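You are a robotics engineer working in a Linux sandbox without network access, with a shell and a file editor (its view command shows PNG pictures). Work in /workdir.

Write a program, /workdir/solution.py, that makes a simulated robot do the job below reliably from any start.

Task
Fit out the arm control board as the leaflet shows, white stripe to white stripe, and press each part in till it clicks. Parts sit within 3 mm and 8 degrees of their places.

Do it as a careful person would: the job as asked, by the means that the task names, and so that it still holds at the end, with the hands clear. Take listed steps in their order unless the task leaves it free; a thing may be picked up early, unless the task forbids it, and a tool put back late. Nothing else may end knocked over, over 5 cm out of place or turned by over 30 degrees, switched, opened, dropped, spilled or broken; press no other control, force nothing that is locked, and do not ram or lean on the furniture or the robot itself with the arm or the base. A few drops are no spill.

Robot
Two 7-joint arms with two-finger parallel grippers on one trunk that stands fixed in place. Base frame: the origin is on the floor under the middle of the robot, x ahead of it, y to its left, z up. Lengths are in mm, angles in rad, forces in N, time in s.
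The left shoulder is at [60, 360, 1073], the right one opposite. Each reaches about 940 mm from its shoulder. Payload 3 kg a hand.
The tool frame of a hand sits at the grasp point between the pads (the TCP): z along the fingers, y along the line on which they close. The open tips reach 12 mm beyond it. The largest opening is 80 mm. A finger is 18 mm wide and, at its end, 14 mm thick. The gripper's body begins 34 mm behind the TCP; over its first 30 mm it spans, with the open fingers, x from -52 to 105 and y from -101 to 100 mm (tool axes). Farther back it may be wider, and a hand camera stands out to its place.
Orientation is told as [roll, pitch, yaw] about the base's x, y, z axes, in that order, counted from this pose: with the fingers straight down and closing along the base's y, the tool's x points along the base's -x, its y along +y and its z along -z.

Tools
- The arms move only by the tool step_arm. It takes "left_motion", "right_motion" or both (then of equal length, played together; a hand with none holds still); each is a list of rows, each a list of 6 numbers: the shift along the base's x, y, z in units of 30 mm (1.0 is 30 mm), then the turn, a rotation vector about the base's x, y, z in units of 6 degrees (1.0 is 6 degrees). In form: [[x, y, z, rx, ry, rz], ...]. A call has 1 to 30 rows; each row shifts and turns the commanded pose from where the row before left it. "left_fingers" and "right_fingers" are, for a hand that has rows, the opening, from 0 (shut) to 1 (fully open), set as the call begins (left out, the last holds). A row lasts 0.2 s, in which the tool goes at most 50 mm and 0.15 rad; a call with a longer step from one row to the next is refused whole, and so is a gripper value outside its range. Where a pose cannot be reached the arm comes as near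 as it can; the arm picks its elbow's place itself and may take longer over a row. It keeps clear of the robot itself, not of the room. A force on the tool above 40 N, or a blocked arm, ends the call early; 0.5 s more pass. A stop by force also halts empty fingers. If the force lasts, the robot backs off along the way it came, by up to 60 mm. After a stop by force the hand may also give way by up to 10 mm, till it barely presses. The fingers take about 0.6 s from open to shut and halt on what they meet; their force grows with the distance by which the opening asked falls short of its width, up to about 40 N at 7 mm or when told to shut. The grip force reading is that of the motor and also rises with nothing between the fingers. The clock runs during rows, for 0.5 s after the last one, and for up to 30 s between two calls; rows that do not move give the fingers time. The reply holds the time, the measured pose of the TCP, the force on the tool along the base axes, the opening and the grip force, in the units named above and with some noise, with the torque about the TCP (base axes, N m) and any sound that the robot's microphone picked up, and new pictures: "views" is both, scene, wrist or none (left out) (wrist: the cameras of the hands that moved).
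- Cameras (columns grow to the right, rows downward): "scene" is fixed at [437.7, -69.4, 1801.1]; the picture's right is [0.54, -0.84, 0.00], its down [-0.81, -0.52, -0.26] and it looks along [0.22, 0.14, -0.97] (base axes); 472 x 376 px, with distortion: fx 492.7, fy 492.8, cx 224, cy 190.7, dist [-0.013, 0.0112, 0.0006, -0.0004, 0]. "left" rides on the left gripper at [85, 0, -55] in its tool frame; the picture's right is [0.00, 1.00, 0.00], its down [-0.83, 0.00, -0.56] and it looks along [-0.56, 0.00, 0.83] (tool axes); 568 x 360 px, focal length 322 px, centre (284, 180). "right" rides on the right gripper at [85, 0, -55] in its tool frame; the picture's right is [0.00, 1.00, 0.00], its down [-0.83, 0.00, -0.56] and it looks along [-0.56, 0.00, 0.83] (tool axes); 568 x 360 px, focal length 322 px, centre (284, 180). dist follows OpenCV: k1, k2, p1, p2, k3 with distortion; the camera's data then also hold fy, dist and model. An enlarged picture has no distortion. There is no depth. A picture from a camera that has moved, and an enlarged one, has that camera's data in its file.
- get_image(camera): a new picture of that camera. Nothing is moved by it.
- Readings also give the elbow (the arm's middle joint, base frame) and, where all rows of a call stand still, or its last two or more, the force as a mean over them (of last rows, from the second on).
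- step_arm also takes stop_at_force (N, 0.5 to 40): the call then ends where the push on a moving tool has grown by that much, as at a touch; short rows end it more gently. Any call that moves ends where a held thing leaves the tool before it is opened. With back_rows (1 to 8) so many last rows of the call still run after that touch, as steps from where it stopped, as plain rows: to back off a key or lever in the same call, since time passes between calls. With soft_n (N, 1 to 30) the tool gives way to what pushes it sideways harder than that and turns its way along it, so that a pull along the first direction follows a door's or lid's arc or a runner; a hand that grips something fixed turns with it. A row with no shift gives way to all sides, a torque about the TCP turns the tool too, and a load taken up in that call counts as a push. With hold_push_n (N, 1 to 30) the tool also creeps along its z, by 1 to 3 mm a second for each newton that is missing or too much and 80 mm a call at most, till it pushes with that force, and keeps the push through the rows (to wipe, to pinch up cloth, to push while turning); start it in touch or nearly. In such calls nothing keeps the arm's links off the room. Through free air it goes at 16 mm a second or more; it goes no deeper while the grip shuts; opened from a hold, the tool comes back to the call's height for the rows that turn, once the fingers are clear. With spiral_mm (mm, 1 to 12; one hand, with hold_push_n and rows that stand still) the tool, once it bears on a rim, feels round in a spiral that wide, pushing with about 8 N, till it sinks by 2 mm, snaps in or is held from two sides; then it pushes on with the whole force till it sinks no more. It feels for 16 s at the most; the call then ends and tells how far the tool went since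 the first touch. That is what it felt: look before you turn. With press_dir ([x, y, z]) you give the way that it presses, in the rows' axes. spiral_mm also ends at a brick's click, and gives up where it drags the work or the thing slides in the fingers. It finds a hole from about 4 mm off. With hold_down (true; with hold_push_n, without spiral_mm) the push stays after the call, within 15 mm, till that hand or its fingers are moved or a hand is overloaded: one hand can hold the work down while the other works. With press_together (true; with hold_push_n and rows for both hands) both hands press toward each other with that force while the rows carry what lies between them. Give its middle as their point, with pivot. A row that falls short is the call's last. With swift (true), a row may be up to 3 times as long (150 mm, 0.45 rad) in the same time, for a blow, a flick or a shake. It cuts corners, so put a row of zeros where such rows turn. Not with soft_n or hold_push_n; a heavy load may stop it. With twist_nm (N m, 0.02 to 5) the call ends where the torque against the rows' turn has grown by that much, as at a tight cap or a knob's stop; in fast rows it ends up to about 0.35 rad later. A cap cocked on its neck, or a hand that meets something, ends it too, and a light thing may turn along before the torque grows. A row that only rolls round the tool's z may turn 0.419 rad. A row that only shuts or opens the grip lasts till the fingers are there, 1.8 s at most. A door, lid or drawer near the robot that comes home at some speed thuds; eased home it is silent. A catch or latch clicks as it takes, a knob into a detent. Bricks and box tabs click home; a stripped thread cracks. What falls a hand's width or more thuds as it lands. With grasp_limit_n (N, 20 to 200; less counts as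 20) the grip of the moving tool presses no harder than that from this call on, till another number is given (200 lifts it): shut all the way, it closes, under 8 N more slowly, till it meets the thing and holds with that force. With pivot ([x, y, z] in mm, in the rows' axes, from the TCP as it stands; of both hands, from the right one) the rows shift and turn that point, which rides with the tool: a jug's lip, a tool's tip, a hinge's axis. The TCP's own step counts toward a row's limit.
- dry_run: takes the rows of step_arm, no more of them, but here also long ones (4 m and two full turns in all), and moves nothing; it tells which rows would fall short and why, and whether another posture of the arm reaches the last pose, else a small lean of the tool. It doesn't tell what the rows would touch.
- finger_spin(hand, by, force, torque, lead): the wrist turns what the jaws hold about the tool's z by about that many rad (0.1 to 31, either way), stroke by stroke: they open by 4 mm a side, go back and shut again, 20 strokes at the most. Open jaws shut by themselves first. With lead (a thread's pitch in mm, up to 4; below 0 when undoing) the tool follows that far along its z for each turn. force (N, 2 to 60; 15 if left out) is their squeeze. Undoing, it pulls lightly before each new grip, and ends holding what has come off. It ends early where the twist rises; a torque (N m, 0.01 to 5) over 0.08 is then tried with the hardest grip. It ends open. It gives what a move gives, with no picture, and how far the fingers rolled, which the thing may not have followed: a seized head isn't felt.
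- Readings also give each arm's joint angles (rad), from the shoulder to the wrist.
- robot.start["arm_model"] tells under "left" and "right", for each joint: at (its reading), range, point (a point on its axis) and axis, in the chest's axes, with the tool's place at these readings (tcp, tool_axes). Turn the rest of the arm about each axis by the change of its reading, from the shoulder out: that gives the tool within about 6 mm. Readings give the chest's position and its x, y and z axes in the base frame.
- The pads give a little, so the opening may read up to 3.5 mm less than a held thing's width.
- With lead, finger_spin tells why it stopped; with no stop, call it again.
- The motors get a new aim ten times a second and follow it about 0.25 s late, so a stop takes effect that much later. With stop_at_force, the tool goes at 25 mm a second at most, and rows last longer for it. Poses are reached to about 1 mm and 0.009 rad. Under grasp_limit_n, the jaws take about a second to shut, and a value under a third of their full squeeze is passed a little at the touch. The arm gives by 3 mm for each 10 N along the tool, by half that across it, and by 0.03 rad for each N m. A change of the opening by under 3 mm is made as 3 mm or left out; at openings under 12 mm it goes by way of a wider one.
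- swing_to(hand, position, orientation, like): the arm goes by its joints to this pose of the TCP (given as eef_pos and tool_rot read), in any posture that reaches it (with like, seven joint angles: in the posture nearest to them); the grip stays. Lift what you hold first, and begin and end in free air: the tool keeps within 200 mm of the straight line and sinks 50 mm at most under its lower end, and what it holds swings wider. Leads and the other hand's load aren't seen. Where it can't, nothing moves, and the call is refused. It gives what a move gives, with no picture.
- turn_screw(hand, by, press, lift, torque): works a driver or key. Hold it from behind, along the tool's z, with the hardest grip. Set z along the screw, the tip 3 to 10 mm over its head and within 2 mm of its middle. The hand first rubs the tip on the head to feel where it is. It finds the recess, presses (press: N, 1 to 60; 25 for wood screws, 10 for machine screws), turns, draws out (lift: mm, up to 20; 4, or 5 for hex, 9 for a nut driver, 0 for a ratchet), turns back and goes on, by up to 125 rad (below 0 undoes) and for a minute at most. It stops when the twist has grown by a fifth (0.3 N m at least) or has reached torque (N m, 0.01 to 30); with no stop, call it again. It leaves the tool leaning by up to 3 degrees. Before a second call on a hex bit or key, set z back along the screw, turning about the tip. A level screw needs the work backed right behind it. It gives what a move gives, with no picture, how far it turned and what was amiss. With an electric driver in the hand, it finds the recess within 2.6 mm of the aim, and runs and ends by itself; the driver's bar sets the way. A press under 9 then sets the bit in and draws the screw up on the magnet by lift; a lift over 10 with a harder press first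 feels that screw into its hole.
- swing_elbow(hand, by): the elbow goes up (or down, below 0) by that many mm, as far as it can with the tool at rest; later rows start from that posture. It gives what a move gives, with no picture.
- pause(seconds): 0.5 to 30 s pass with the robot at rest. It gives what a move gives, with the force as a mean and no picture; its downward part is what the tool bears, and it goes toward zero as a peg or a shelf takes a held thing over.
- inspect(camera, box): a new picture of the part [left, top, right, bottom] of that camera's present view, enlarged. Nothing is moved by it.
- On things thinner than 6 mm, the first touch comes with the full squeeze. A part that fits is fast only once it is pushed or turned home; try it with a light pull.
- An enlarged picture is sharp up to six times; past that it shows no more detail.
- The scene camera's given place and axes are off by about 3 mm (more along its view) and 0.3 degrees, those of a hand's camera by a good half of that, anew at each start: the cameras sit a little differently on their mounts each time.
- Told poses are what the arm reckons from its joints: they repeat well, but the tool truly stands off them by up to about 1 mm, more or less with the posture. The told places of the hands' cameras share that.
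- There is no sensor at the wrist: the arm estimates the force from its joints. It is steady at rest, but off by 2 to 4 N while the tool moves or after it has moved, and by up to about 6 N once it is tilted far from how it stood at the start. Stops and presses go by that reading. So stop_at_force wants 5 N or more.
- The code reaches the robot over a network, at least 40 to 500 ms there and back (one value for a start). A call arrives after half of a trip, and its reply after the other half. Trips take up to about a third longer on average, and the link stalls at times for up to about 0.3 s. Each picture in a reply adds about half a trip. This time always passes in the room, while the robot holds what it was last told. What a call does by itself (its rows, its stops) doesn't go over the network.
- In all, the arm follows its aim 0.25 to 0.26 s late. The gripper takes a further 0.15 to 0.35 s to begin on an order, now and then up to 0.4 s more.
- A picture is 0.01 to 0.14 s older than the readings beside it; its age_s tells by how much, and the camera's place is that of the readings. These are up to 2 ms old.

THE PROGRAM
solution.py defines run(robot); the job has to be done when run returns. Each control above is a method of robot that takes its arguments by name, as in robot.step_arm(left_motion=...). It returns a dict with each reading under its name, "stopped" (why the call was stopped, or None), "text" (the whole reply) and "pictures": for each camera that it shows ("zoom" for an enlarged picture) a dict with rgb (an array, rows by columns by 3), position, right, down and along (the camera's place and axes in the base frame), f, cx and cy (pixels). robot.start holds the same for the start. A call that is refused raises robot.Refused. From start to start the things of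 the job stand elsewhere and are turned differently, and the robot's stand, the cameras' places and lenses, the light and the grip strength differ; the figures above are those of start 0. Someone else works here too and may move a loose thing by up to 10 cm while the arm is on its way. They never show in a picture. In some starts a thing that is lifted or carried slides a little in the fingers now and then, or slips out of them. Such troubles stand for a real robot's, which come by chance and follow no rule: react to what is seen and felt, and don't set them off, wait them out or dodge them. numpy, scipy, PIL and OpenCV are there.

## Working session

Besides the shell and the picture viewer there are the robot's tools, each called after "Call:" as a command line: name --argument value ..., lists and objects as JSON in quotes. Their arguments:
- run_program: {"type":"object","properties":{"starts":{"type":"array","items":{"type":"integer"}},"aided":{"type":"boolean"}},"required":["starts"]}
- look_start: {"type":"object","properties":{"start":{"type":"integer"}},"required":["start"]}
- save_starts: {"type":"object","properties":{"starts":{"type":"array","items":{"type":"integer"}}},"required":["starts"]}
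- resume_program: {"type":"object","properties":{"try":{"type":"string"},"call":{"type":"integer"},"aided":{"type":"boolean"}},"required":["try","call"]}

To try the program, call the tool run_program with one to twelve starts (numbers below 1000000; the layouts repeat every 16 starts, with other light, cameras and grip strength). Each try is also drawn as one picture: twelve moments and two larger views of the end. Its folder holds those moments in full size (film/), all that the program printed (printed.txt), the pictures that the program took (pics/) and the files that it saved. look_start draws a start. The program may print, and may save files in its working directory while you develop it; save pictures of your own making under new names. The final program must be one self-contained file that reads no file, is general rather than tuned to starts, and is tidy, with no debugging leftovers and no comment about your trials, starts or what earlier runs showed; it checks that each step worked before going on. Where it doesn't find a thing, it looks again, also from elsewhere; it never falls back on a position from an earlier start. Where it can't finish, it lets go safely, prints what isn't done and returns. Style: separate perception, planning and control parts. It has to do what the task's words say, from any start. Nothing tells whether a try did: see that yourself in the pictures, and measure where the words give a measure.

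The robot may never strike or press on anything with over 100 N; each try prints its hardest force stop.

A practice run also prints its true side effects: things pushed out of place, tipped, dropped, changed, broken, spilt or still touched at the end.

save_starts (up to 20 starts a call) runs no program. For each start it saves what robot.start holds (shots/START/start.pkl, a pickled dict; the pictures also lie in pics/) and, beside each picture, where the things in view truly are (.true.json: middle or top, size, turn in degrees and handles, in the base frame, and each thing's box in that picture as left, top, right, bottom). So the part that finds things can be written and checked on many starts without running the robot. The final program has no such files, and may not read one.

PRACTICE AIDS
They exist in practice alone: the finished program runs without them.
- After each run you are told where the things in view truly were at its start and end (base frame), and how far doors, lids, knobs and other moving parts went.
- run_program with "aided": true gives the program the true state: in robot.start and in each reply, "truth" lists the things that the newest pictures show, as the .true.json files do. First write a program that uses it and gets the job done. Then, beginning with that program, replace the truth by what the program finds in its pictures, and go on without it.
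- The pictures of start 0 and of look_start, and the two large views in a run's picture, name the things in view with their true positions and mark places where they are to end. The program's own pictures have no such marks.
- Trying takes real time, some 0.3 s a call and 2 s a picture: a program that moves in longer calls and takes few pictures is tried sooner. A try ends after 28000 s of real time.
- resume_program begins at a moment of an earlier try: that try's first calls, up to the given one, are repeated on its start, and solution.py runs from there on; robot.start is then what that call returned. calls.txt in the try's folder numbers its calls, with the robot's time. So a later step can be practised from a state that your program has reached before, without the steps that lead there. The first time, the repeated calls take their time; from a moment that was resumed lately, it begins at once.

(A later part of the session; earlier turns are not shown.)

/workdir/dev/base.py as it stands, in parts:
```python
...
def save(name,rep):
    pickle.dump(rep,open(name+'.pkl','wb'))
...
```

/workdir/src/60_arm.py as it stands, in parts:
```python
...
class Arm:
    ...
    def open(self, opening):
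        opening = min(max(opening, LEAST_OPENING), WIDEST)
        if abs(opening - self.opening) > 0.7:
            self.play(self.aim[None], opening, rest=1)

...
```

View /workdir/tmp/last.png

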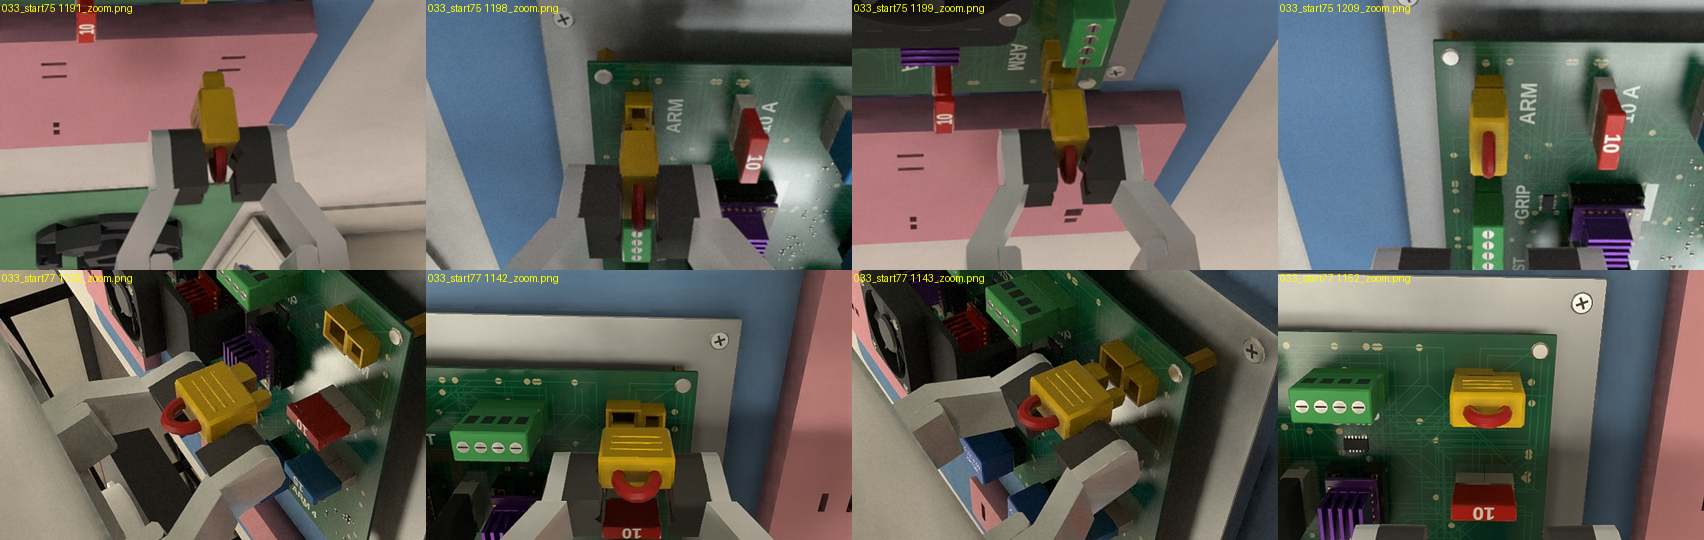

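```bash
cd /workdir; python - <<'E'
import glob,os
from PIL import Image, ImageDraw
fs=sorted(glob.glob('runs/033_start75/pics/*.png'),key=lambda f:int(os.path.basename(f).split('_')[0]))[-32:-12]
sheet=Image.new('RGB',(5*340,4*216))
for c,f in enumerate(fs):
    im=Image.open(f).convert('RGB').resize((340,216),Image.LANCZOS)
    ImageDraw.Draw(im).text((2,2),os.path.basename(f),fill=(255,255,0))
    sheet.paste(im,(c%5*340,c//5*216))
sheet.save('tmp/last.png')
E
```

```text
(no output)
```

View /workdir/tmp/last.png

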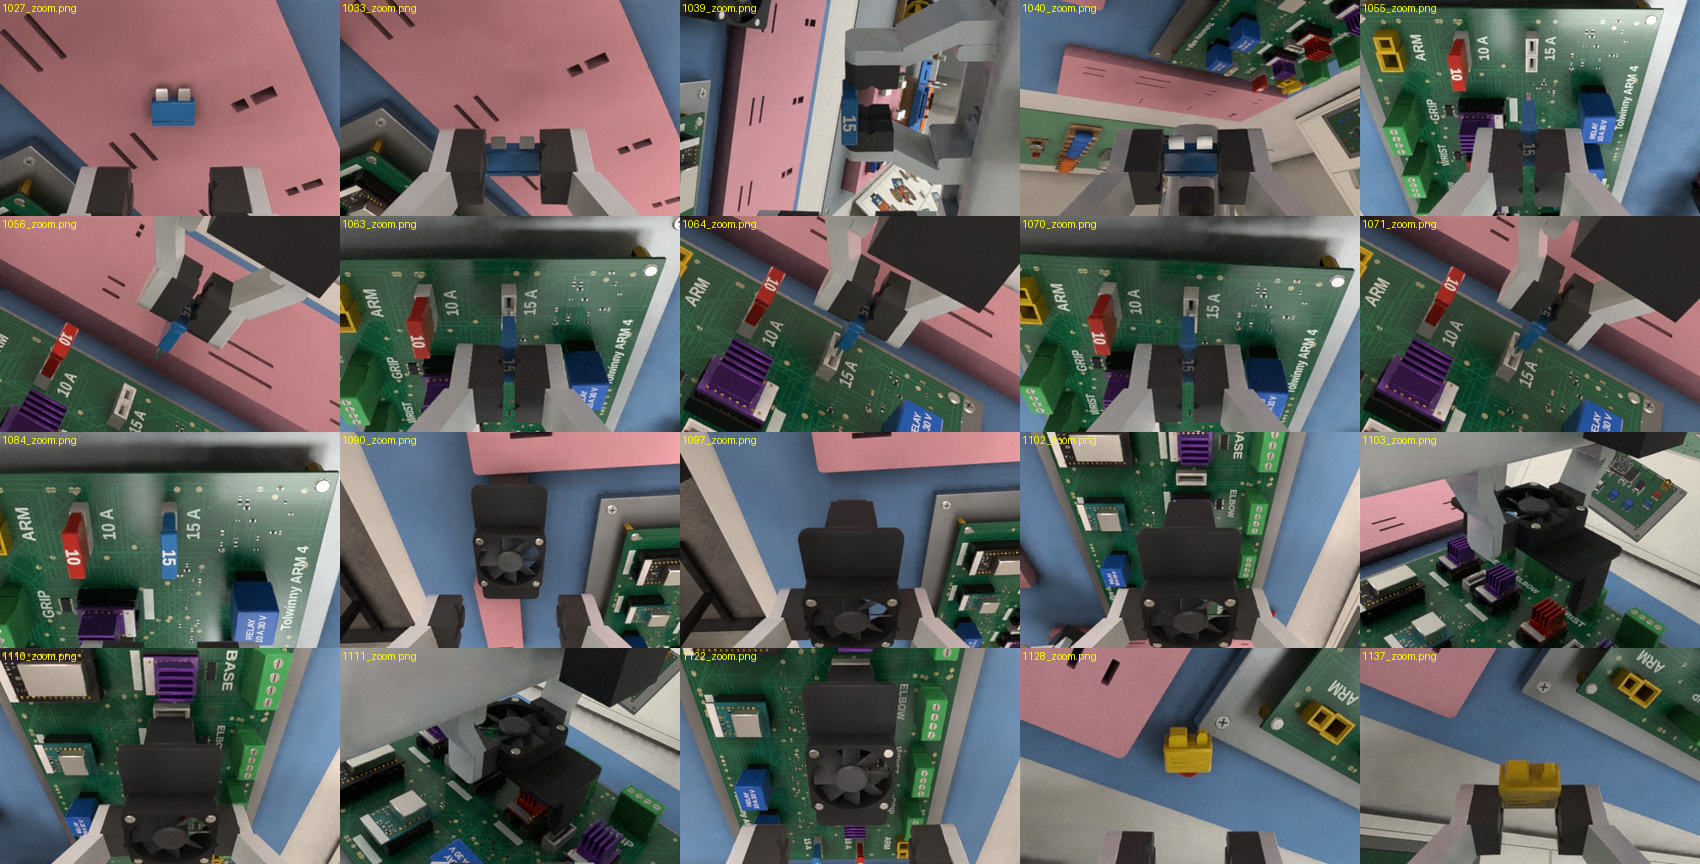

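```bash
cd /workdir; cat > dev/sheet.py <<'E'
import glob,os,sys
from PIL import Image, ImageDraw
run,a,b=sys.argv[1],int(sys.argv[2]),int(sys.argv[3])
fs=sorted(glob.glob(f'/workdir/runs/{run}/pics/*.png'),key=lambda f:int(os.path.basename(f).split('_')[0]))[a:b or None]
sheet=Image.new('RGB',(6*284,(len(fs)+5)//6*180))
for c,f in enumerate(fs):
    im=Image.open(f).convert('RGB').resize((284,180),Image.LANCZOS)
    ImageDraw.Draw(im).text((2,2),os.path.basename(f),fill=(255,255,0))
    sheet.paste(im,(c%6*284,c//6*180))
sheet.save('/workdir/tmp/last.png')
E
python dev/sheet.py 033_start74 -54 -18
```

```text
(no output)
```

View /workdir/tmp/last.png

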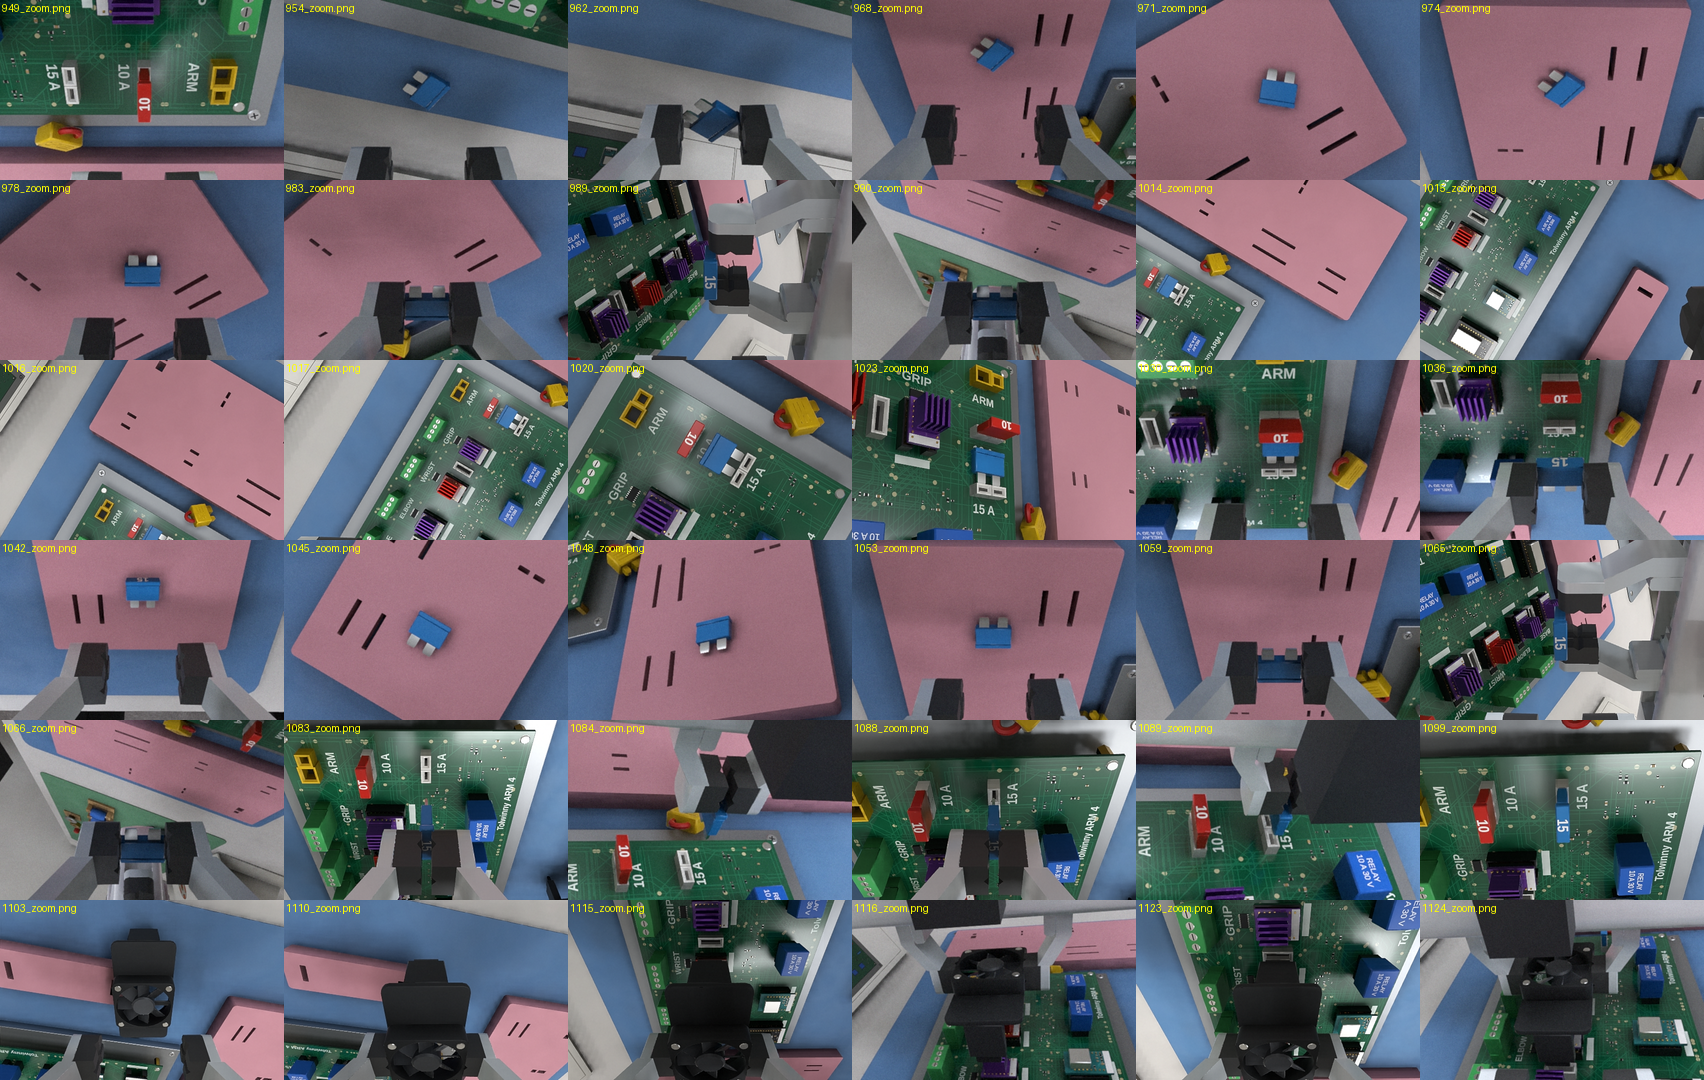

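Call:
run_program --starts '[80,81,82,83,84,85,86,87]' --aided false

```text
start 80: the program ran to its end; ended at 1660 s after 962 calls; force stops 0; side effects: none; picture: runs/034_start80/film.png
truly, at the start (base frame, mm): stepper driver middle [587.0, 150.0, 750.0], turned -78.0 degrees; motor plug middle [506.0, 241.0, 747.0], turned -32.0 degrees; stepper driver middle [474.0, 180.0, 750.0], turned -15.0 degrees; motor plug middle [823.0, 209.0, 747.0], turned -44.0 degrees; stepper driver middle [797.0, 148.0, 750.0], turned 91.0 degrees; motor plug middle [671.0, 308.0, 747.0], turned -6.0 degrees; stepper driver middle [584.0, 332.0, 750.0], turned -111.0 degrees; motor plug middle [482.0, 74.0, 747.0], turned -88.0 degrees; arming plug middle [833.0, -234.0, 747.0], turned -102.0 degrees; blade fuse middle [566.0, 84.0, 744.0], turned -167.0 degrees; blade fuse middle [550.0, -71.0, 744.0], turned 11.0 degrees; plug-in relay middle [507.0, 35.0, 754.0], turned -89.0 degrees; plug-in relay middle [531.0, 135.0, 750.0], turned 137.0 degrees; processor module middle [498.0, -70.0, 750.0], turned -78.0 degrees; network module middle [609.0, -256.0, 750.0], turned 99.0 degrees; cooling fan middle [490.0, 330.0, 762.0], turned 156.0 degrees
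truly, at the end (base frame, mm): stepper driver middle [709.0, -7.0, 774.0], turned -90.0 degrees; motor plug middle [749.0, 33.0, 773.0], turned -90.0 degrees; stepper driver middle [709.0, 113.0, 774.0], turned -90.0 degrees; motor plug middle [749.0, -7.0, 773.0], turned -90.0 degrees; stepper driver middle [709.0, 33.0, 774.0], turned -90.0 degrees; motor plug middle [749.0, 73.0, 773.0], turned -90.0 degrees; stepper driver middle [709.0, 73.0, 774.0], turned -90.0 degrees; motor plug middle [749.0, 113.0, 773.0], turned -90.0 degrees; arming plug middle [833.0, -234.0, 747.0], turned -102.0 degrees; blade fuse middle [566.0, 84.0, 744.0], turned -167.0 degrees; blade fuse middle [683.0, -49.0, 772.0], turned 90.0 degrees; plug-in relay middle [651.0, -17.0, 774.0], turned 90.0 degrees; plug-in relay middle [651.0, 23.0, 774.0], turned 90.0 degrees; processor module middle [655.0, 113.0, 770.0], turned -90.0 degrees; network module middle [651.0, 68.0, 771.0], turned -90.0 degrees; cooling fan middle [490.0, 330.0, 762.0], turned 156.0 degrees
motor plug at (54, 78) on the board: the part did not click
motor plug at (54, 78) on the board: the part did not click
10 A fuse at (20, -84) on the board: no such part can be grasped
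10 A fuse at (20, -84) on the board: no such part can be grasped
Not done: 10 A fuse at (20, -84) on the board
Not done: fan at (14, 18) on the board
Not done: arming plug at (54, -84) on the board

start 81: the program ran to its end; ended at 2031 s after 1102 calls; force stops 0; side effects: none; picture: runs/034_start81/film.png
truly, at the start (base frame, mm): stepper driver middle [567.0, 124.0, 750.0], turned -144.0 degrees; motor plug middle [809.0, 308.0, 747.0], turned -37.0 degrees; stepper driver middle [504.0, 220.0, 750.0], turned 26.0 degrees; motor plug middle [508.0, 312.0, 747.0], turned 39.0 degrees; stepper driver middle [798.0, 148.0, 753.0], turned 15.0 degrees; motor plug middle [584.0, -38.0, 747.0], turned -139.0 degrees; stepper driver middle [513.0, -50.0, 750.0], turned -168.0 degrees; motor plug middle [762.0, 326.0, 747.0], turned 13.0 degrees; arming plug middle [703.0, -252.0, 747.0], turned -127.0 degrees; blade fuse middle [616.0, -237.0, 744.0], turned -170.0 degrees; blade fuse middle [614.0, 62.0, 752.0], turned 7.0 degrees; plug-in relay middle [767.0, -262.0, 750.0], turned 162.0 degrees; plug-in relay middle [781.0, -30.0, 758.0], turned -149.0 degrees; processor module middle [491.0, 132.0, 750.0], turned -62.0 degrees; network module middle [723.0, 171.0, 752.0], turned -82.0 degrees; cooling fan middle [672.0, 327.0, 763.0], turned 164.0 degrees
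truly, at the end (base frame, mm): motor plug middle [749.0, 73.0, 773.0], turned -90.0 degrees; stepper driver middle [709.0, 113.0, 774.0], turned -90.0 degrees; motor plug middle [749.0, 114.0, 773.0], turned -90.0 degrees; motor plug middle [749.0, 33.0, 773.0], turned -90.0 degrees; stepper driver middle [709.0, -7.0, 774.0], turned -90.0 degrees; motor plug middle [749.0, -7.0, 773.0], turned -90.0 degrees; arming plug middle [749.0, -49.0, 778.0], turned -90.0 degrees; blade fuse middle [715.0, -49.0, 772.0], turned 90.0 degrees; blade fuse middle [683.0, -49.0, 772.0], turned 90.0 degrees; plug-in relay middle [651.0, 23.0, 774.0], turned 90.0 degrees; plug-in relay middle [651.0, -17.0, 774.0], turned 89.0 degrees; processor module middle [655.0, 113.0, 770.0], turned -90.0 degrees; network module middle [651.0, 68.0, 771.0], turned -90.0 degrees; cooling fan middle [709.0, 53.0, 783.0], turned -90.0 degrees; rover wheel middle [536.0, 596.0, 778.0], turned -180.0 degrees; orange roller middle [590.0, -692.0, 759.0], turned 0.0 degrees

start 82: the program ran to its end; ended at 2096 s after 1063 calls; force stops 0; side effects: none; picture: runs/034_start82/film.png
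truly, at the start (base frame, mm): stepper driver middle [400.0, 222.0, 750.0], turned -10.0 degrees; motor plug middle [617.0, 373.0, 745.0], turned -175.0 degrees; stepper driver middle [504.0, 318.0, 750.0], turned -82.0 degrees; motor plug middle [393.0, 303.0, 747.0], turned -174.0 degrees; stepper driver middle [662.0, 171.0, 752.0], turned 94.0 degrees; motor plug middle [382.0, 77.0, 747.0], turned -128.0 degrees; stepper driver middle [568.0, 329.0, 750.0], turned -19.0 degrees; motor plug middle [642.0, 308.0, 747.0], turned 4.0 degrees; arming plug middle [587.0, -95.0, 751.0], turned 47.0 degrees; blade fuse middle [476.0, 105.0, 744.0], turned -73.0 degrees; blade fuse middle [396.0, -199.0, 744.0], turned 32.0 degrees; plug-in relay middle [570.0, -244.0, 750.0], turned 32.0 degrees; plug-in relay middle [509.0, 4.0, 758.0], turned 99.0 degrees; processor module middle [720.0, -16.0, 750.0], turned -154.0 degrees; network module middle [466.0, -63.0, 750.0], turned 43.0 degrees; cooling fan middle [375.0, -102.0, 762.0], turned -120.0 degrees
truly, at the end (base frame, mm): motor plug middle [649.0, 114.0, 773.0], turned -90.0 degrees; stepper driver middle [609.0, -7.0, 774.0], turned -90.0 degrees; motor plug middle [649.0, -6.0, 773.0], turned -90.0 degrees; motor plug middle [649.0, 33.0, 773.0], turned -90.0 degrees; stepper driver middle [609.0, 113.0, 774.0], turned -90.0 degrees; motor plug middle [649.0, 73.0, 773.0], turned -90.0 degrees; arming plug middle [649.0, -48.0, 778.0], turned -90.0 degrees; blade fuse middle [615.0, -49.0, 772.0], turned 90.0 degrees; blade fuse middle [583.0, -49.0, 772.0], turned 90.0 degrees; plug-in relay middle [551.0, 23.0, 774.0], turned -90.0 degrees; plug-in relay middle [551.0, -17.0, 774.0], turned 89.0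 degrees; processor module middle [555.0, 113.0, 771.0], turned -90.0 degrees; network module middle [551.0, 68.0, 770.0], turned -90.0 degrees; cooling fan middle [609.0, 53.0, 783.0], turned -90.0 degrees; lower carrier middle [606.0, -645.0, 801.0], turned -90.0 degrees; orange roller middle [490.0, -692.0, 759.0], turned 0.0 degrees

start 83: the program ran to its end; ended at 1879 s after 1213 calls; force stops 0; side effects: none; picture: runs/034_start83/film.png
truly, at the start (base frame, mm): stepper driver middle [377.0, -58.0, 750.0], turned 107.0 degrees; motor plug middle [596.0, 163.0, 751.0], turned 0.0 degrees; stepper driver middle [442.0, -26.0, 753.0], turned -170.0 degrees; motor plug middle [460.0, 68.0, 755.0], turned 180.0 degrees; stepper driver middle [328.0, 145.0, 750.0], turned 173.0 degrees; motor plug middle [651.0, 326.0, 747.0], turned -55.0 degrees; stepper driver middle [604.0, 315.0, 750.0], turned -103.0 degrees; motor plug middle [398.0, 311.0, 747.0], turned 33.0 degrees; arming plug middle [348.0, -187.0, 747.0], turned -25.0 degrees; blade fuse middle [524.0, -85.0, 752.0], turned 151.0 degrees; blade fuse middle [422.0, 19.0, 744.0], turned -51.0 degrees; plug-in relay middle [574.0, -96.0, 754.0], turned 148.0 degrees; plug-in relay middle [397.0, 108.0, 750.0], turned -52.0 degrees; processor module middle [590.0, -267.0, 750.0], turned -170.0 degrees; network module middle [477.0, -264.0, 750.0], turned -118.0 degrees; cooling fan middle [467.0, 137.0, 766.0], turned -118.0 degrees
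truly, at the end (base frame, mm): stepper driver middle [559.0, 113.0, 774.0], turned -90.0 degrees; motor plug middle [599.0, 113.0, 773.0], turned -90.0 degrees; motor plug middle [599.0, -7.0, 773.0], turned -90.0 degrees; motor plug middle [599.0, 73.0, 773.0], turned -90.0 degrees; stepper driver middle [559.0, -7.0, 774.0], turned -89.0 degrees; motor plug middle [599.0, 33.0, 773.0], turned -90.0 degrees; arming plug middle [598.0, -49.0, 778.0], turned -90.0 degrees; blade fuse middle [565.0, -49.0, 772.0], turned -90.0 degrees; blade fuse middle [533.0, -49.0, 772.0], turned 90.0 degrees; plug-in relay middle [501.0, -17.0, 774.0], turned -90.0 degrees; plug-in relay middle [501.0, 23.0, 773.0], turned 90.0 degrees; processor module middle [505.0, 113.0, 770.0], turned -90.0 degrees; network module middle [501.0, 68.0, 770.0], turned -90.0 degrees; cooling fan middle [559.0, 53.0, 783.0], turned 90.0 degrees; lower carrier middle [556.0, -645.0, 801.0], turned -90.0 degrees; rover chassis middle [538.0, 755.0, 793.0], turned -90.0 degrees
purple stepper driver at (14, 78) on the board: something is in the way of the part
purple stepper driver at (14, 78) on the board: the purple stepper driver slipped from the fingers
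10 A fuse at (20, -84) on the board: the arm was stopped on its way
10 A fuse at (20, -84) on the board: the 10 A fuse slipped from the fingers

start 84: the program ran to its end; ended at 1734 s after 1067 calls; force stops 0; side effects: none; picture: runs/034_start84/film.png
truly, at the start (base frame, mm): stepper driver middle [748.0, 14.0, 750.0], turned 36.0 degrees; motor plug middle [771.0, 120.0, 747.0], turned -106.0 degrees; stepper driver middle [558.0, -56.0, 756.0], turned 23.0 degrees; motor plug middle [726.0, 112.0, 752.0], turned -23.0 degrees; stepper driver middle [542.0, -101.0, 750.0], turned 153.0 degrees; motor plug middle [735.0, 264.0, 747.0], turned 142.0 degrees; stepper driver middle [428.0, -59.0, 750.0], turned -147.0 degrees; motor plug middle [535.0, 28.0, 747.0], turned -95.0 degrees; arming plug middle [753.0, -124.0, 747.0], turned -20.0 degrees; blade fuse middle [510.0, -130.0, 744.0], turned -78.0 degrees; blade fuse middle [437.0, -255.0, 744.0], turned 79.0 degrees; plug-in relay middle [472.0, -128.0, 750.0], turned 161.0 degrees; plug-in relay middle [728.0, -70.0, 758.0], turned -80.0 degrees; processor module middle [630.0, -322.0, 749.0], turned -31.0 degrees; network module middle [589.0, 120.0, 752.0], turned 75.0 degrees; cooling fan middle [446.0, 88.0, 762.0], turned 167.0 degrees
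truly, at the end (base frame, mm): stepper driver middle [659.0, -57.0, 774.0], turned -90.0 degrees; motor plug middle [699.0, 23.0, 773.0], turned -90.0 degrees; motor plug middle [699.0, -56.0, 773.0], turned -90.0 degrees; motor plug middle [699.0, -17.0, 773.0], turned -90.0 degrees; stepper driver middle [659.0, 63.0, 774.0], turned -90.0 degrees; motor plug middle [699.0, 64.0, 773.0], turned -90.0 degrees; arming plug middle [699.0, -99.0, 778.0], turned -90.0 degrees; blade fuse middle [665.0, -98.0, 772.0], turned 90.0 degrees; blade fuse middle [633.0, -99.0, 772.0], turned 90.0 degrees; plug-in relay middle [601.0, -26.0, 774.0], turned 90.0 degrees; plug-in relay middle [601.0, -67.0, 774.0], turned -90.0 degrees; processor module middle [605.0, 63.0, 771.0], turned -90.0 degrees; network module middle [601.0, 18.0, 770.0], turned -90.0 degrees; cooling fan middle [659.0, 3.0, 783.0], turned 90.0 degrees; orange roller middle [540.0, -742.0, 759.0], turned 0.0 degrees; blue roller middle [540.0, -648.0, 759.0], turned 0.0 degrees

start 85: the program ran to its end; ended at 2139 s after 1115 calls; force stops 0; side effects: none; picture: runs/034_start85/film.png
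truly, at the start (base frame, mm): stepper driver middle [750.0, 391.0, 749.0], turned 146.0 degrees; motor plug middle [638.0, 361.0, 747.0], turned -156.0 degrees; stepper driver middle [575.0, 14.0, 750.0], turned -160.0 degrees; motor plug middle [839.0, 337.0, 746.0], turned 11.0 degrees; stepper driver middle [576.0, 176.0, 750.0], turned -178.0 degrees; motor plug middle [478.0, 121.0, 747.0], turned -28.0 degrees; stepper driver middle [482.0, 198.0, 750.0], turned 81.0 degrees; motor plug middle [486.0, 346.0, 747.0], turned 125.0 degrees; arming plug middle [788.0, 11.0, 752.0], turned 154.0 degrees; blade fuse middle [544.0, -30.0, 744.0], turned -154.0 degrees; blade fuse middle [476.0, -90.0, 744.0], turned -41.0 degrees; plug-in relay middle [792.0, 206.0, 752.0], turned -64.0 degrees; plug-in relay middle [704.0, -202.0, 750.0], turned 162.0 degrees; processor module middle [512.0, -167.0, 754.0], turned 137.0 degrees; network module middle [654.0, -188.0, 753.0], turned -13.0 degrees; cooling fan middle [535.0, 85.0, 770.0], turned -90.0 degrees
truly, at the end (base frame, mm): stepper driver middle [709.0, 43.0, 774.0], turned -90.0 degrees; motor plug middle [749.0, 83.0, 773.0], turned -90.0 degrees; motor plug middle [749.0, 123.0, 773.0], turned -90.0 degrees; motor plug middle [749.0, 43.0, 773.0], turned -90.0 degrees; stepper driver middle [709.0, 163.0, 774.0], turned -90.0 degrees; motor plug middle [749.0, 163.0, 773.0], turned -90.0 degrees; arming plug middle [749.0, 1.0, 778.0], turned -90.0 degrees; blade fuse middle [715.0, 1.0, 772.0], turned 90.0 degrees; blade fuse middle [683.0, 2.0, 772.0], turned 90.0 degrees; plug-in relay middle [651.0, 33.0, 773.0], turned 90.0 degrees; plug-in relay middle [651.0, 73.0, 773.0], turned 90.0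 degrees; processor module middle [655.0, 163.0, 770.0], turned -91.0 degrees; network module middle [651.0, 118.0, 772.0], turned -90.0 degrees; cooling fan middle [709.0, 103.0, 783.0], turned -90.0 degrees; rover wheel middle [536.0, 646.0, 778.0], turned -180.0 degrees; drive motor middle [534.0, 735.0, 753.0], turned 8.0 degrees

start 86: the program ran to its end; ended at 2209 s after 1128 calls; force stops 0; side effects: none; picture: runs/034_start86/film.png
truly, at the start (base frame, mm): stepper driver middle [697.0, 311.0, 750.0], turned -108.0 degrees; motor plug middle [546.0, 333.0, 747.0], turned -109.0 degrees; stepper driver middle [378.0, 304.0, 750.0], turned -119.0 degrees; motor plug middle [399.0, 247.0, 747.0], turned -65.0 degrees; stepper driver middle [501.0, 9.0, 754.0], turned 165.0 degrees; motor plug middle [465.0, -61.0, 747.0], turned 100.0 degrees; stepper driver middle [636.0, 340.0, 749.0], turned 33.0 degrees; motor plug middle [465.0, 130.0, 747.0], turned -160.0 degrees; arming plug middle [601.0, -94.0, 752.0], turned -98.0 degrees; blade fuse middle [706.0, 36.0, 744.0], turned -68.0 degrees; blade fuse middle [421.0, 143.0, 744.0], turned -45.0 degrees; plug-in relay middle [527.0, -93.0, 756.0], turned 19.0 degrees; plug-in relay middle [692.0, -244.0, 750.0], turned 24.0 degrees; processor module middle [479.0, -261.0, 750.0], turned -167.0 degrees; network module middle [401.0, -9.0, 750.0], turned 93.0 degrees; cooling fan middle [679.0, 158.0, 763.0], turned -18.0 degrees
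truly, at the end (base frame, mm): stepper driver middle [609.0, 113.0, 774.0], turned -90.0 degrees; motor plug middle [649.0, 114.0, 773.0], turned -90.0 degrees; stepper driver middle [609.0, -7.0, 774.0], turned -90.0 degrees; motor plug middle [649.0, -6.0, 773.0], turned -90.0 degrees; motor plug middle [649.0, 34.0, 773.0], turned -90.0 degrees; motor plug middle [649.0, 73.0, 773.0], turned -90.0 degrees; arming plug middle [649.0, -49.0, 778.0], turned -90.0 degrees; blade fuse middle [615.0, -48.0, 772.0], turned 90.0 degrees; blade fuse middle [583.0, -49.0, 772.0], turned 90.0 degrees; plug-in relay middle [551.0, 23.0, 774.0], turned -90.0 degrees; plug-in relay middle [551.0, -17.0, 773.0], turned -90.0 degrees; processor module middle [555.0, 113.0, 770.0], turned -90.0 degrees; network module middle [551.0, 68.0, 770.0], turned -90.0 degrees; cooling fan middle [609.0, 53.0, 783.0], turned -90.0 degrees; rover chassis middle [588.0, 755.0, 793.0], turned -90.0 degrees; lower carrier middle [606.0, -645.0, 801.0], turned -90.0 degrees
relay at (-44, -12) on the board: something is in the way of the part
relay at (-44, -12) on the board: the relay slipped from the fingers

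start 87: the program ran to its end; ended at 1727 s after 1079 calls; force stops 0; side effects: none; picture: runs/034_start87/film.png
truly, at the start (base frame, mm): stepper driver middle [655.0, 215.0, 754.0], turned 88.0 degrees; motor plug middle [768.0, 345.0, 747.0], turned -64.0 degrees; stepper driver middle [452.0, 262.0, 750.0], turned -61.0 degrees; motor plug middle [524.0, 129.0, 747.0], turned 7.0 degrees; stepper driver middle [452.0, 185.0, 750.0], turned 76.0 degrees; motor plug middle [700.0, 217.0, 750.0], turned 180.0 degrees; stepper driver middle [597.0, 393.0, 748.0], turned 71.0 degrees; motor plug middle [561.0, 74.0, 755.0], turned -13.0 degrees; arming plug middle [588.0, -45.0, 751.0], turned -19.0 degrees; blade fuse middle [473.0, -197.0, 744.0], turned -157.0 degrees; blade fuse middle [764.0, 90.0, 744.0], turned -118.0 degrees; plug-in relay middle [542.0, 175.0, 751.0], turned 148.0 degrees; plug-in relay middle [687.0, -218.0, 749.0], turned 104.0 degrees; processor module middle [483.0, -21.0, 750.0], turned -93.0 degrees; network module middle [456.0, 32.0, 752.0], turned -169.0 degrees; cooling fan middle [432.0, -72.0, 762.0], turned 1.0 degrees
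truly, at the end (base frame, mm): stepper driver middle [659.0, 43.0, 774.0], turned -90.0 degrees; motor plug middle [699.0, 123.0, 773.0], turned -90.0 degrees; stepper driver middle [659.0, 163.0, 774.0], turned -90.0 degrees; motor plug middle [699.0, 84.0, 773.0], turned -90.0 degrees; motor plug middle [699.0, 163.0, 773.0], turned -90.0 degrees; motor plug middle [699.0, 44.0, 773.0], turned -90.0 degrees; arming plug middle [699.0, 1.0, 778.0], turned -90.0 degrees; blade fuse middle [665.0, 1.0, 772.0], turned 90.0 degrees; blade fuse middle [633.0, 2.0, 772.0], turned 90.0 degrees; plug-in relay middle [601.0, 73.0, 773.0], turned 90.0 degrees; plug-in relay middle [601.0, 33.0, 774.0], turned -90.0 degrees; processor module middle [605.0, 163.0, 770.0], turned -90.0 degrees; network module middle [601.0, 118.0, 771.0], turned -90.0 degrees; cooling fan middle [659.0, 103.0, 783.0], turned -90.0 degrees; orange roller middle [540.0, -686.0, 759.0], turned 0.0 degrees; orange roller middle [540.0, -730.0, 759.0], turned 0.0 degrees
purple stepper driver at (14, -42) on the board: the fingers did not close on the part
```

```bash
cd /workdir; ls runs/034_start80/pics/*.png | wc -l; python dev/sheet.py 034_start80 6 60; sed -i 's/XX//' dev/sheet.py
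```

```text
200
```

View /workdir/tmp/last.png

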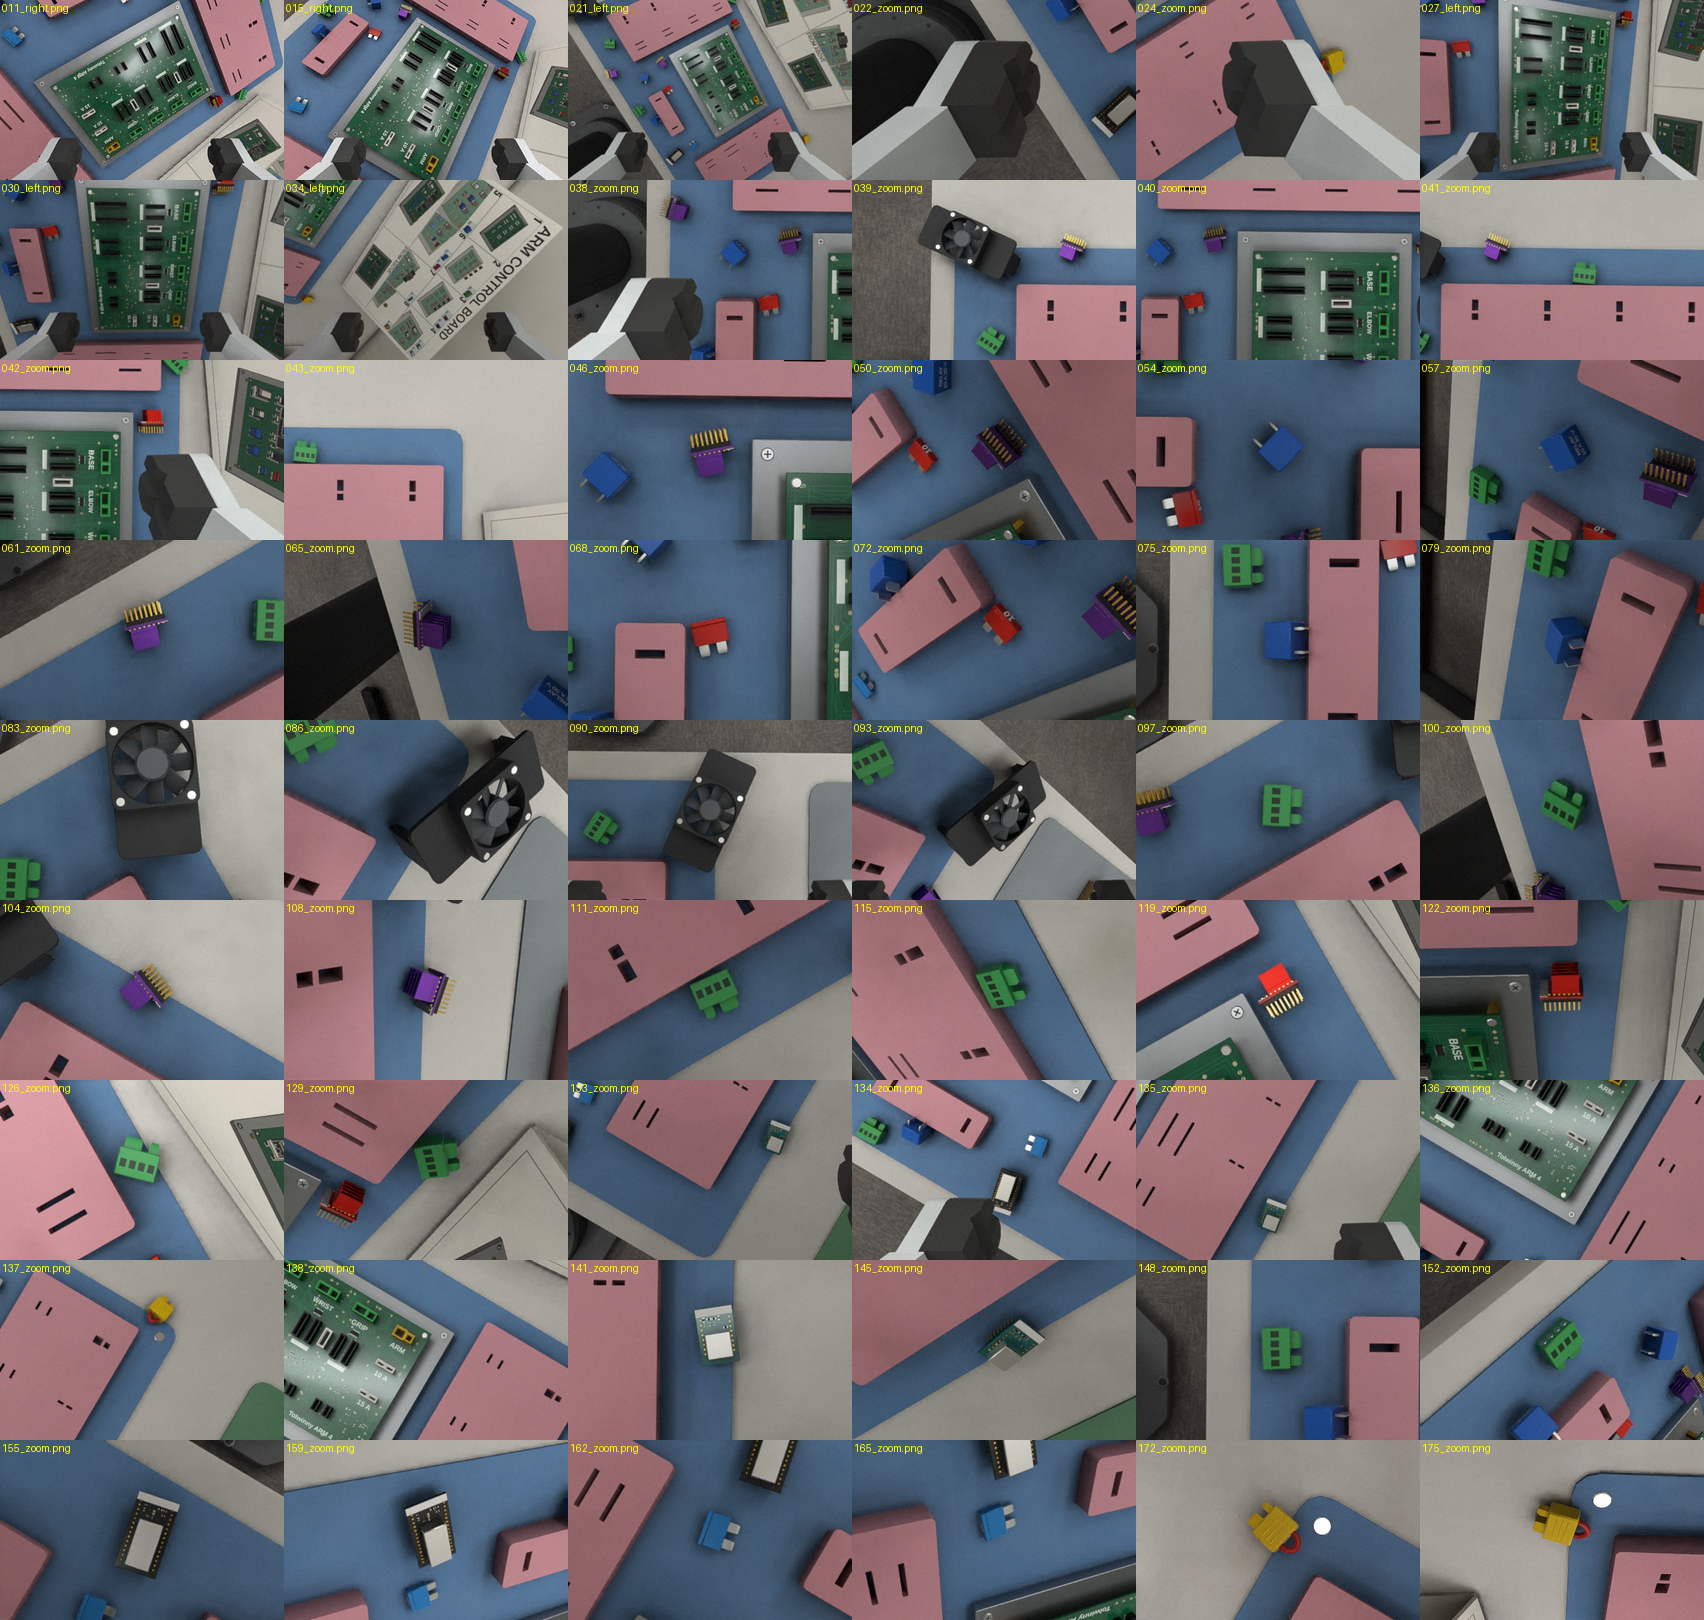

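```bash
cd /workdir; grep -H "PICK.*10 A fuse" runs/*_start{0,16,32,48,64}/log.txt 2>/dev/null | cut -c1-200; echo; grep -h "PICK" runs/0{2[5-9],31}_start*/log.txt | awk '{for(i=1;i<=NF;i++) if($i=="cost") print $(i+1), $0}' | sort -rn | head -30 | cut -c1-170; cat dev/ck.py; cat src/27_hand.py
```

```text
runs/024_start48/log.txt:[864 1273s] PICK left 10 A fuse [568.   83.1 746. ] cost 1.83 aside area 30.00 lean 0.00
runs/024_start48/log.txt:[890 1299s] PICK right 10 A fuse [ 579.6 -167.2  760. ] cost 2.80  area 21.36 lean 1.30
runs/031_start64/log.txt:[1634 2474s] PICK left 10 A fuse [565.6  83.3 746.1] cost 1.85 aside area 30.00 lean 0.00
runs/031_start64/log.txt:[1659 2506s] PICK right 10 A fuse [ 579.5 -169.5  759.2] cost 2.80  area 21.36 lean 1.33
runs/031_start64/log.txt:[1710 2567s] PICK left 10 A fuse [697.5 -40.9 765.7] cost 2.18 aside area 30.00 lean 0.00
runs/031_start64/log.txt:[1731 2594s] PICK left 10 A fuse [ 580.4 -167.8  759.8] cost 2.66  area 24.62 lean 0.41

12.34 [1005 1455s] PICK left red stepper driver [797.2 147.7 750.1] cost 12.34 aside area 30.00 lean 0.00
12.12 [576 875s] PICK left red stepper driver [715.5  49.7 750.7] cost 12.12 aside area 30.00 lean 0.00
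6.79 [845 1354s] PICK left relay [643.3  14.8 750.4] cost 6.79  area 8.64 lean 0.60
6.60 [685 1035s] PICK right network module [589.1 120.8 752.6] cost 6.60  area 7.02 lean 15.00
6.27 [863 1381s] PICK left relay [643.3  14.2 750.5] cost 6.27  area 8.64 lean 0.39
6.23 [360 535s] PICK left motor plug [575.1 260.1 746.9] cost 6.23  area 15.73 lean 0.15
6.15 [592 891s] PICK left purple stepper driver [655.1 100.6 749.1] cost 6.15  area 8.38 lean 22.80
6.02 [327 488s] PICK right motor plug [ 698.3 -175.4  746.2] cost 6.02  area 15.70 lean 14.99
6.00 [991 1365s] PICK left network module [721.2 170.1 754. ] cost 6.00  area 15.02 lean 8.99
5.93 [260 400s] PICK left motor plug [644.9 309.2 745.8] cost 5.93  area 15.73 lean 0.54
5.85 [978 1413s] PICK right network module [588.8 120.2 752.8] cost 5.85  area 9.23 lean 15.13
5.45 [306 450s] PICK left motor plug [346.5  12.9 746.9] cost 5.45  area 7.20 lean 13.97
5.09 [809 1158s] PICK left purple stepper driver [751.4 393.2 749. ] cost 5.09  area 12.33 lean 20.58
5.03 [609 894s] PICK left purple stepper driver [656.3 215.5 754.6] cost 5.03  area 11.42 lean 14.36
5.01 [399 573s] PICK left motor plug [403.1 265.3 747.4] cost 5.01  area 24.56 lean 0.29
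4.98 [308 365s] PICK left motor plug [639.3 362.4 747.2] cost 4.98  area 21.96 lean 15.05
4.90 [502 729s] PICK left purple stepper driver [598.3 393.8 747.9] cost 4.90  area 12.62 lean 17.03
4.87 [379 545s] PICK right motor plug [403.1 265.1 748. ] cost 4.87  area 53.39 lean 15.69
4.83 [225 325s] PICK left motor plug [769.7 345.  747.5] cost 4.83  area 23.59 lean 29.76
4.57 [1426 1968s] PICK right network module [418.1 134.  749.8] cost 4.57  area 22.51 lean 0.09
4.56 [692 1071s] PICK left network module [660.4 -48.4 749.3] cost 4.56  area 22.51 lean 0.58
4.55 [254 291s] PICK left motor plug [839.2 339.1 746.9] cost 4.55  area 24.67 lean 15.72
4.54 [596 974s] PICK left purple stepper driver [643.   52.3 758.7] cost 4.54 aside area 30.00 lean 15.00
4.36 [200 311s] PICK left motor plug [708.1 316.  746.4] cost 4.36  area 15.49 lean 15.51
4.35 [382 569s] PICK left purple stepper driver [444.7 131.9 753.7] cost 4.35  area 9.09 lean 3.18
4.29 [439 646s] PICK left purple stepper driver [314.4 278.3 750. ] cost 4.29  area 14.83 lean 10.88
4.29 [398 532s] PICK left motor plug [505.3 240.1 748.2] cost 4.29  area 68.81 lean 15.27
4.29 [155 173s] PICK right motor plug [487.7 347.  748.3] cost 4.29  area 31.64 lean 15.37
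4.22 [771 1152s] PICK left purple stepper driver [747.4  12.9 749.9] cost 4.22  area 20.11 lean 7.71
4.22 [599 886s] PICK left purple stepper driver [747.7  13.5 750.1] cost 4.22  area 20.11 lean 7.76
from lib import *
OFFLINE=True
exec(compile(open('/workdir/dev/tail.py').read(),'tail','exec'),globals())
class _F:
    class Refused(Exception): pass
    start=None
def job_at(run,n):
    fs=sorted(glob.glob(f'/workdir/runs/{run}/ck/[0-9]*.pkl'),key=lambda f:int(f.split('/')[-1][:-4]))
    f=[f for f in fs if int(f.split('/')[-1][:-4])<=n][-1]
    return restore(f,_F())
SEATS=sum(STEPS,[])

# The hand, in its tool frame.
TIP, PAD_BACK, PAD_HALF, WIDEST = 12.0, -5.7, 8.8, 80.0
DOWNWARD = np.diag([-1.0, 1.0, -1.0])
FINGER = np.array([(-6.6, 6.6, 0, 14.3, 10, TIP), (-PAD_HALF, PAD_HALF, 0, 14.3, PAD_BACK, 10),
                   (-10, 10, 8, 21.5, -15, PAD_BACK), (-11.2, 11.2, 12.5, 29, -37, -15)])
PALM = np.array([(-23, 23, -103, 103, -100, -36), (-53, -26, -17, 17, -87, -47), (74, 112, -14, 14, -86, -48),
                 (23, 80, -5, 5, -104, -64), (-48, 48, -48, 48, -215, -100), (-50, 10, -90, 90, -150, -105)], float)


def hand_limits(opening, travel=0.0):
    """Limits of the boxes of hands, the fingers' first; these also fill the travel over which each one closes."""
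    opening, travel = np.broadcast_arrays(np.asarray(opening, float), travel)
    fingers = np.broadcast_to(FINGER, opening.shape + FINGER.shape).copy()
    fingers[..., 2] += (opening / 2 - travel)[..., None]
    fingers[..., 3] += (opening / 2)[..., None]
    mirrored = fingers * (1, 1, -1, -1, 1, 1)
    both = np.stack([fingers, mirrored], -2).reshape(opening.shape + (8, 6))
    return np.concatenate([both, np.broadcast_to(PALM, opening.shape + PALM.shape)], -2)


def hand_boxes(opening, travel=0.0):
    return Boxes.from_limits(hand_limits(opening, travel))


def finger_solids(opening):
    """Both fingers; each solid is given by its rings of (half width, inner face, outer face, z)."""
    tip = ((8.8, 9.2), (7.25, 10.75), (5.4, 11.8))
    finger = ((BLACK, [(x, 0, 9.43, z) for x, z in ((8.77, -5.64), *tip)]),
              (WHITE, [(x, 9.43, 14.27, z) for x, z in ((8.85, -6), *tip)]),
              (WHITE, [(8.85, 8.1, 14.27, -6), (11.1, 17.6, 29.1, -24)]))
    return [(colour, np.array([(x, side * (opening / 2 + y), z) for half, *faces, z in rings
                               for x in pair(half) for y in faces]))
            for colour, rings in finger for side in (-1, 1)]


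@cache
def finger_shape(opening):
    return Shape(finger_solids(opening))


@cache
def hand_shape(opening):
    """The hand, to tell what it hides."""
    rest = [slab(OTHER, limits) for limits in hand_limits(opening)[6:]]
    return Shape(finger_solids(opening) + rest, spacing=50)
```

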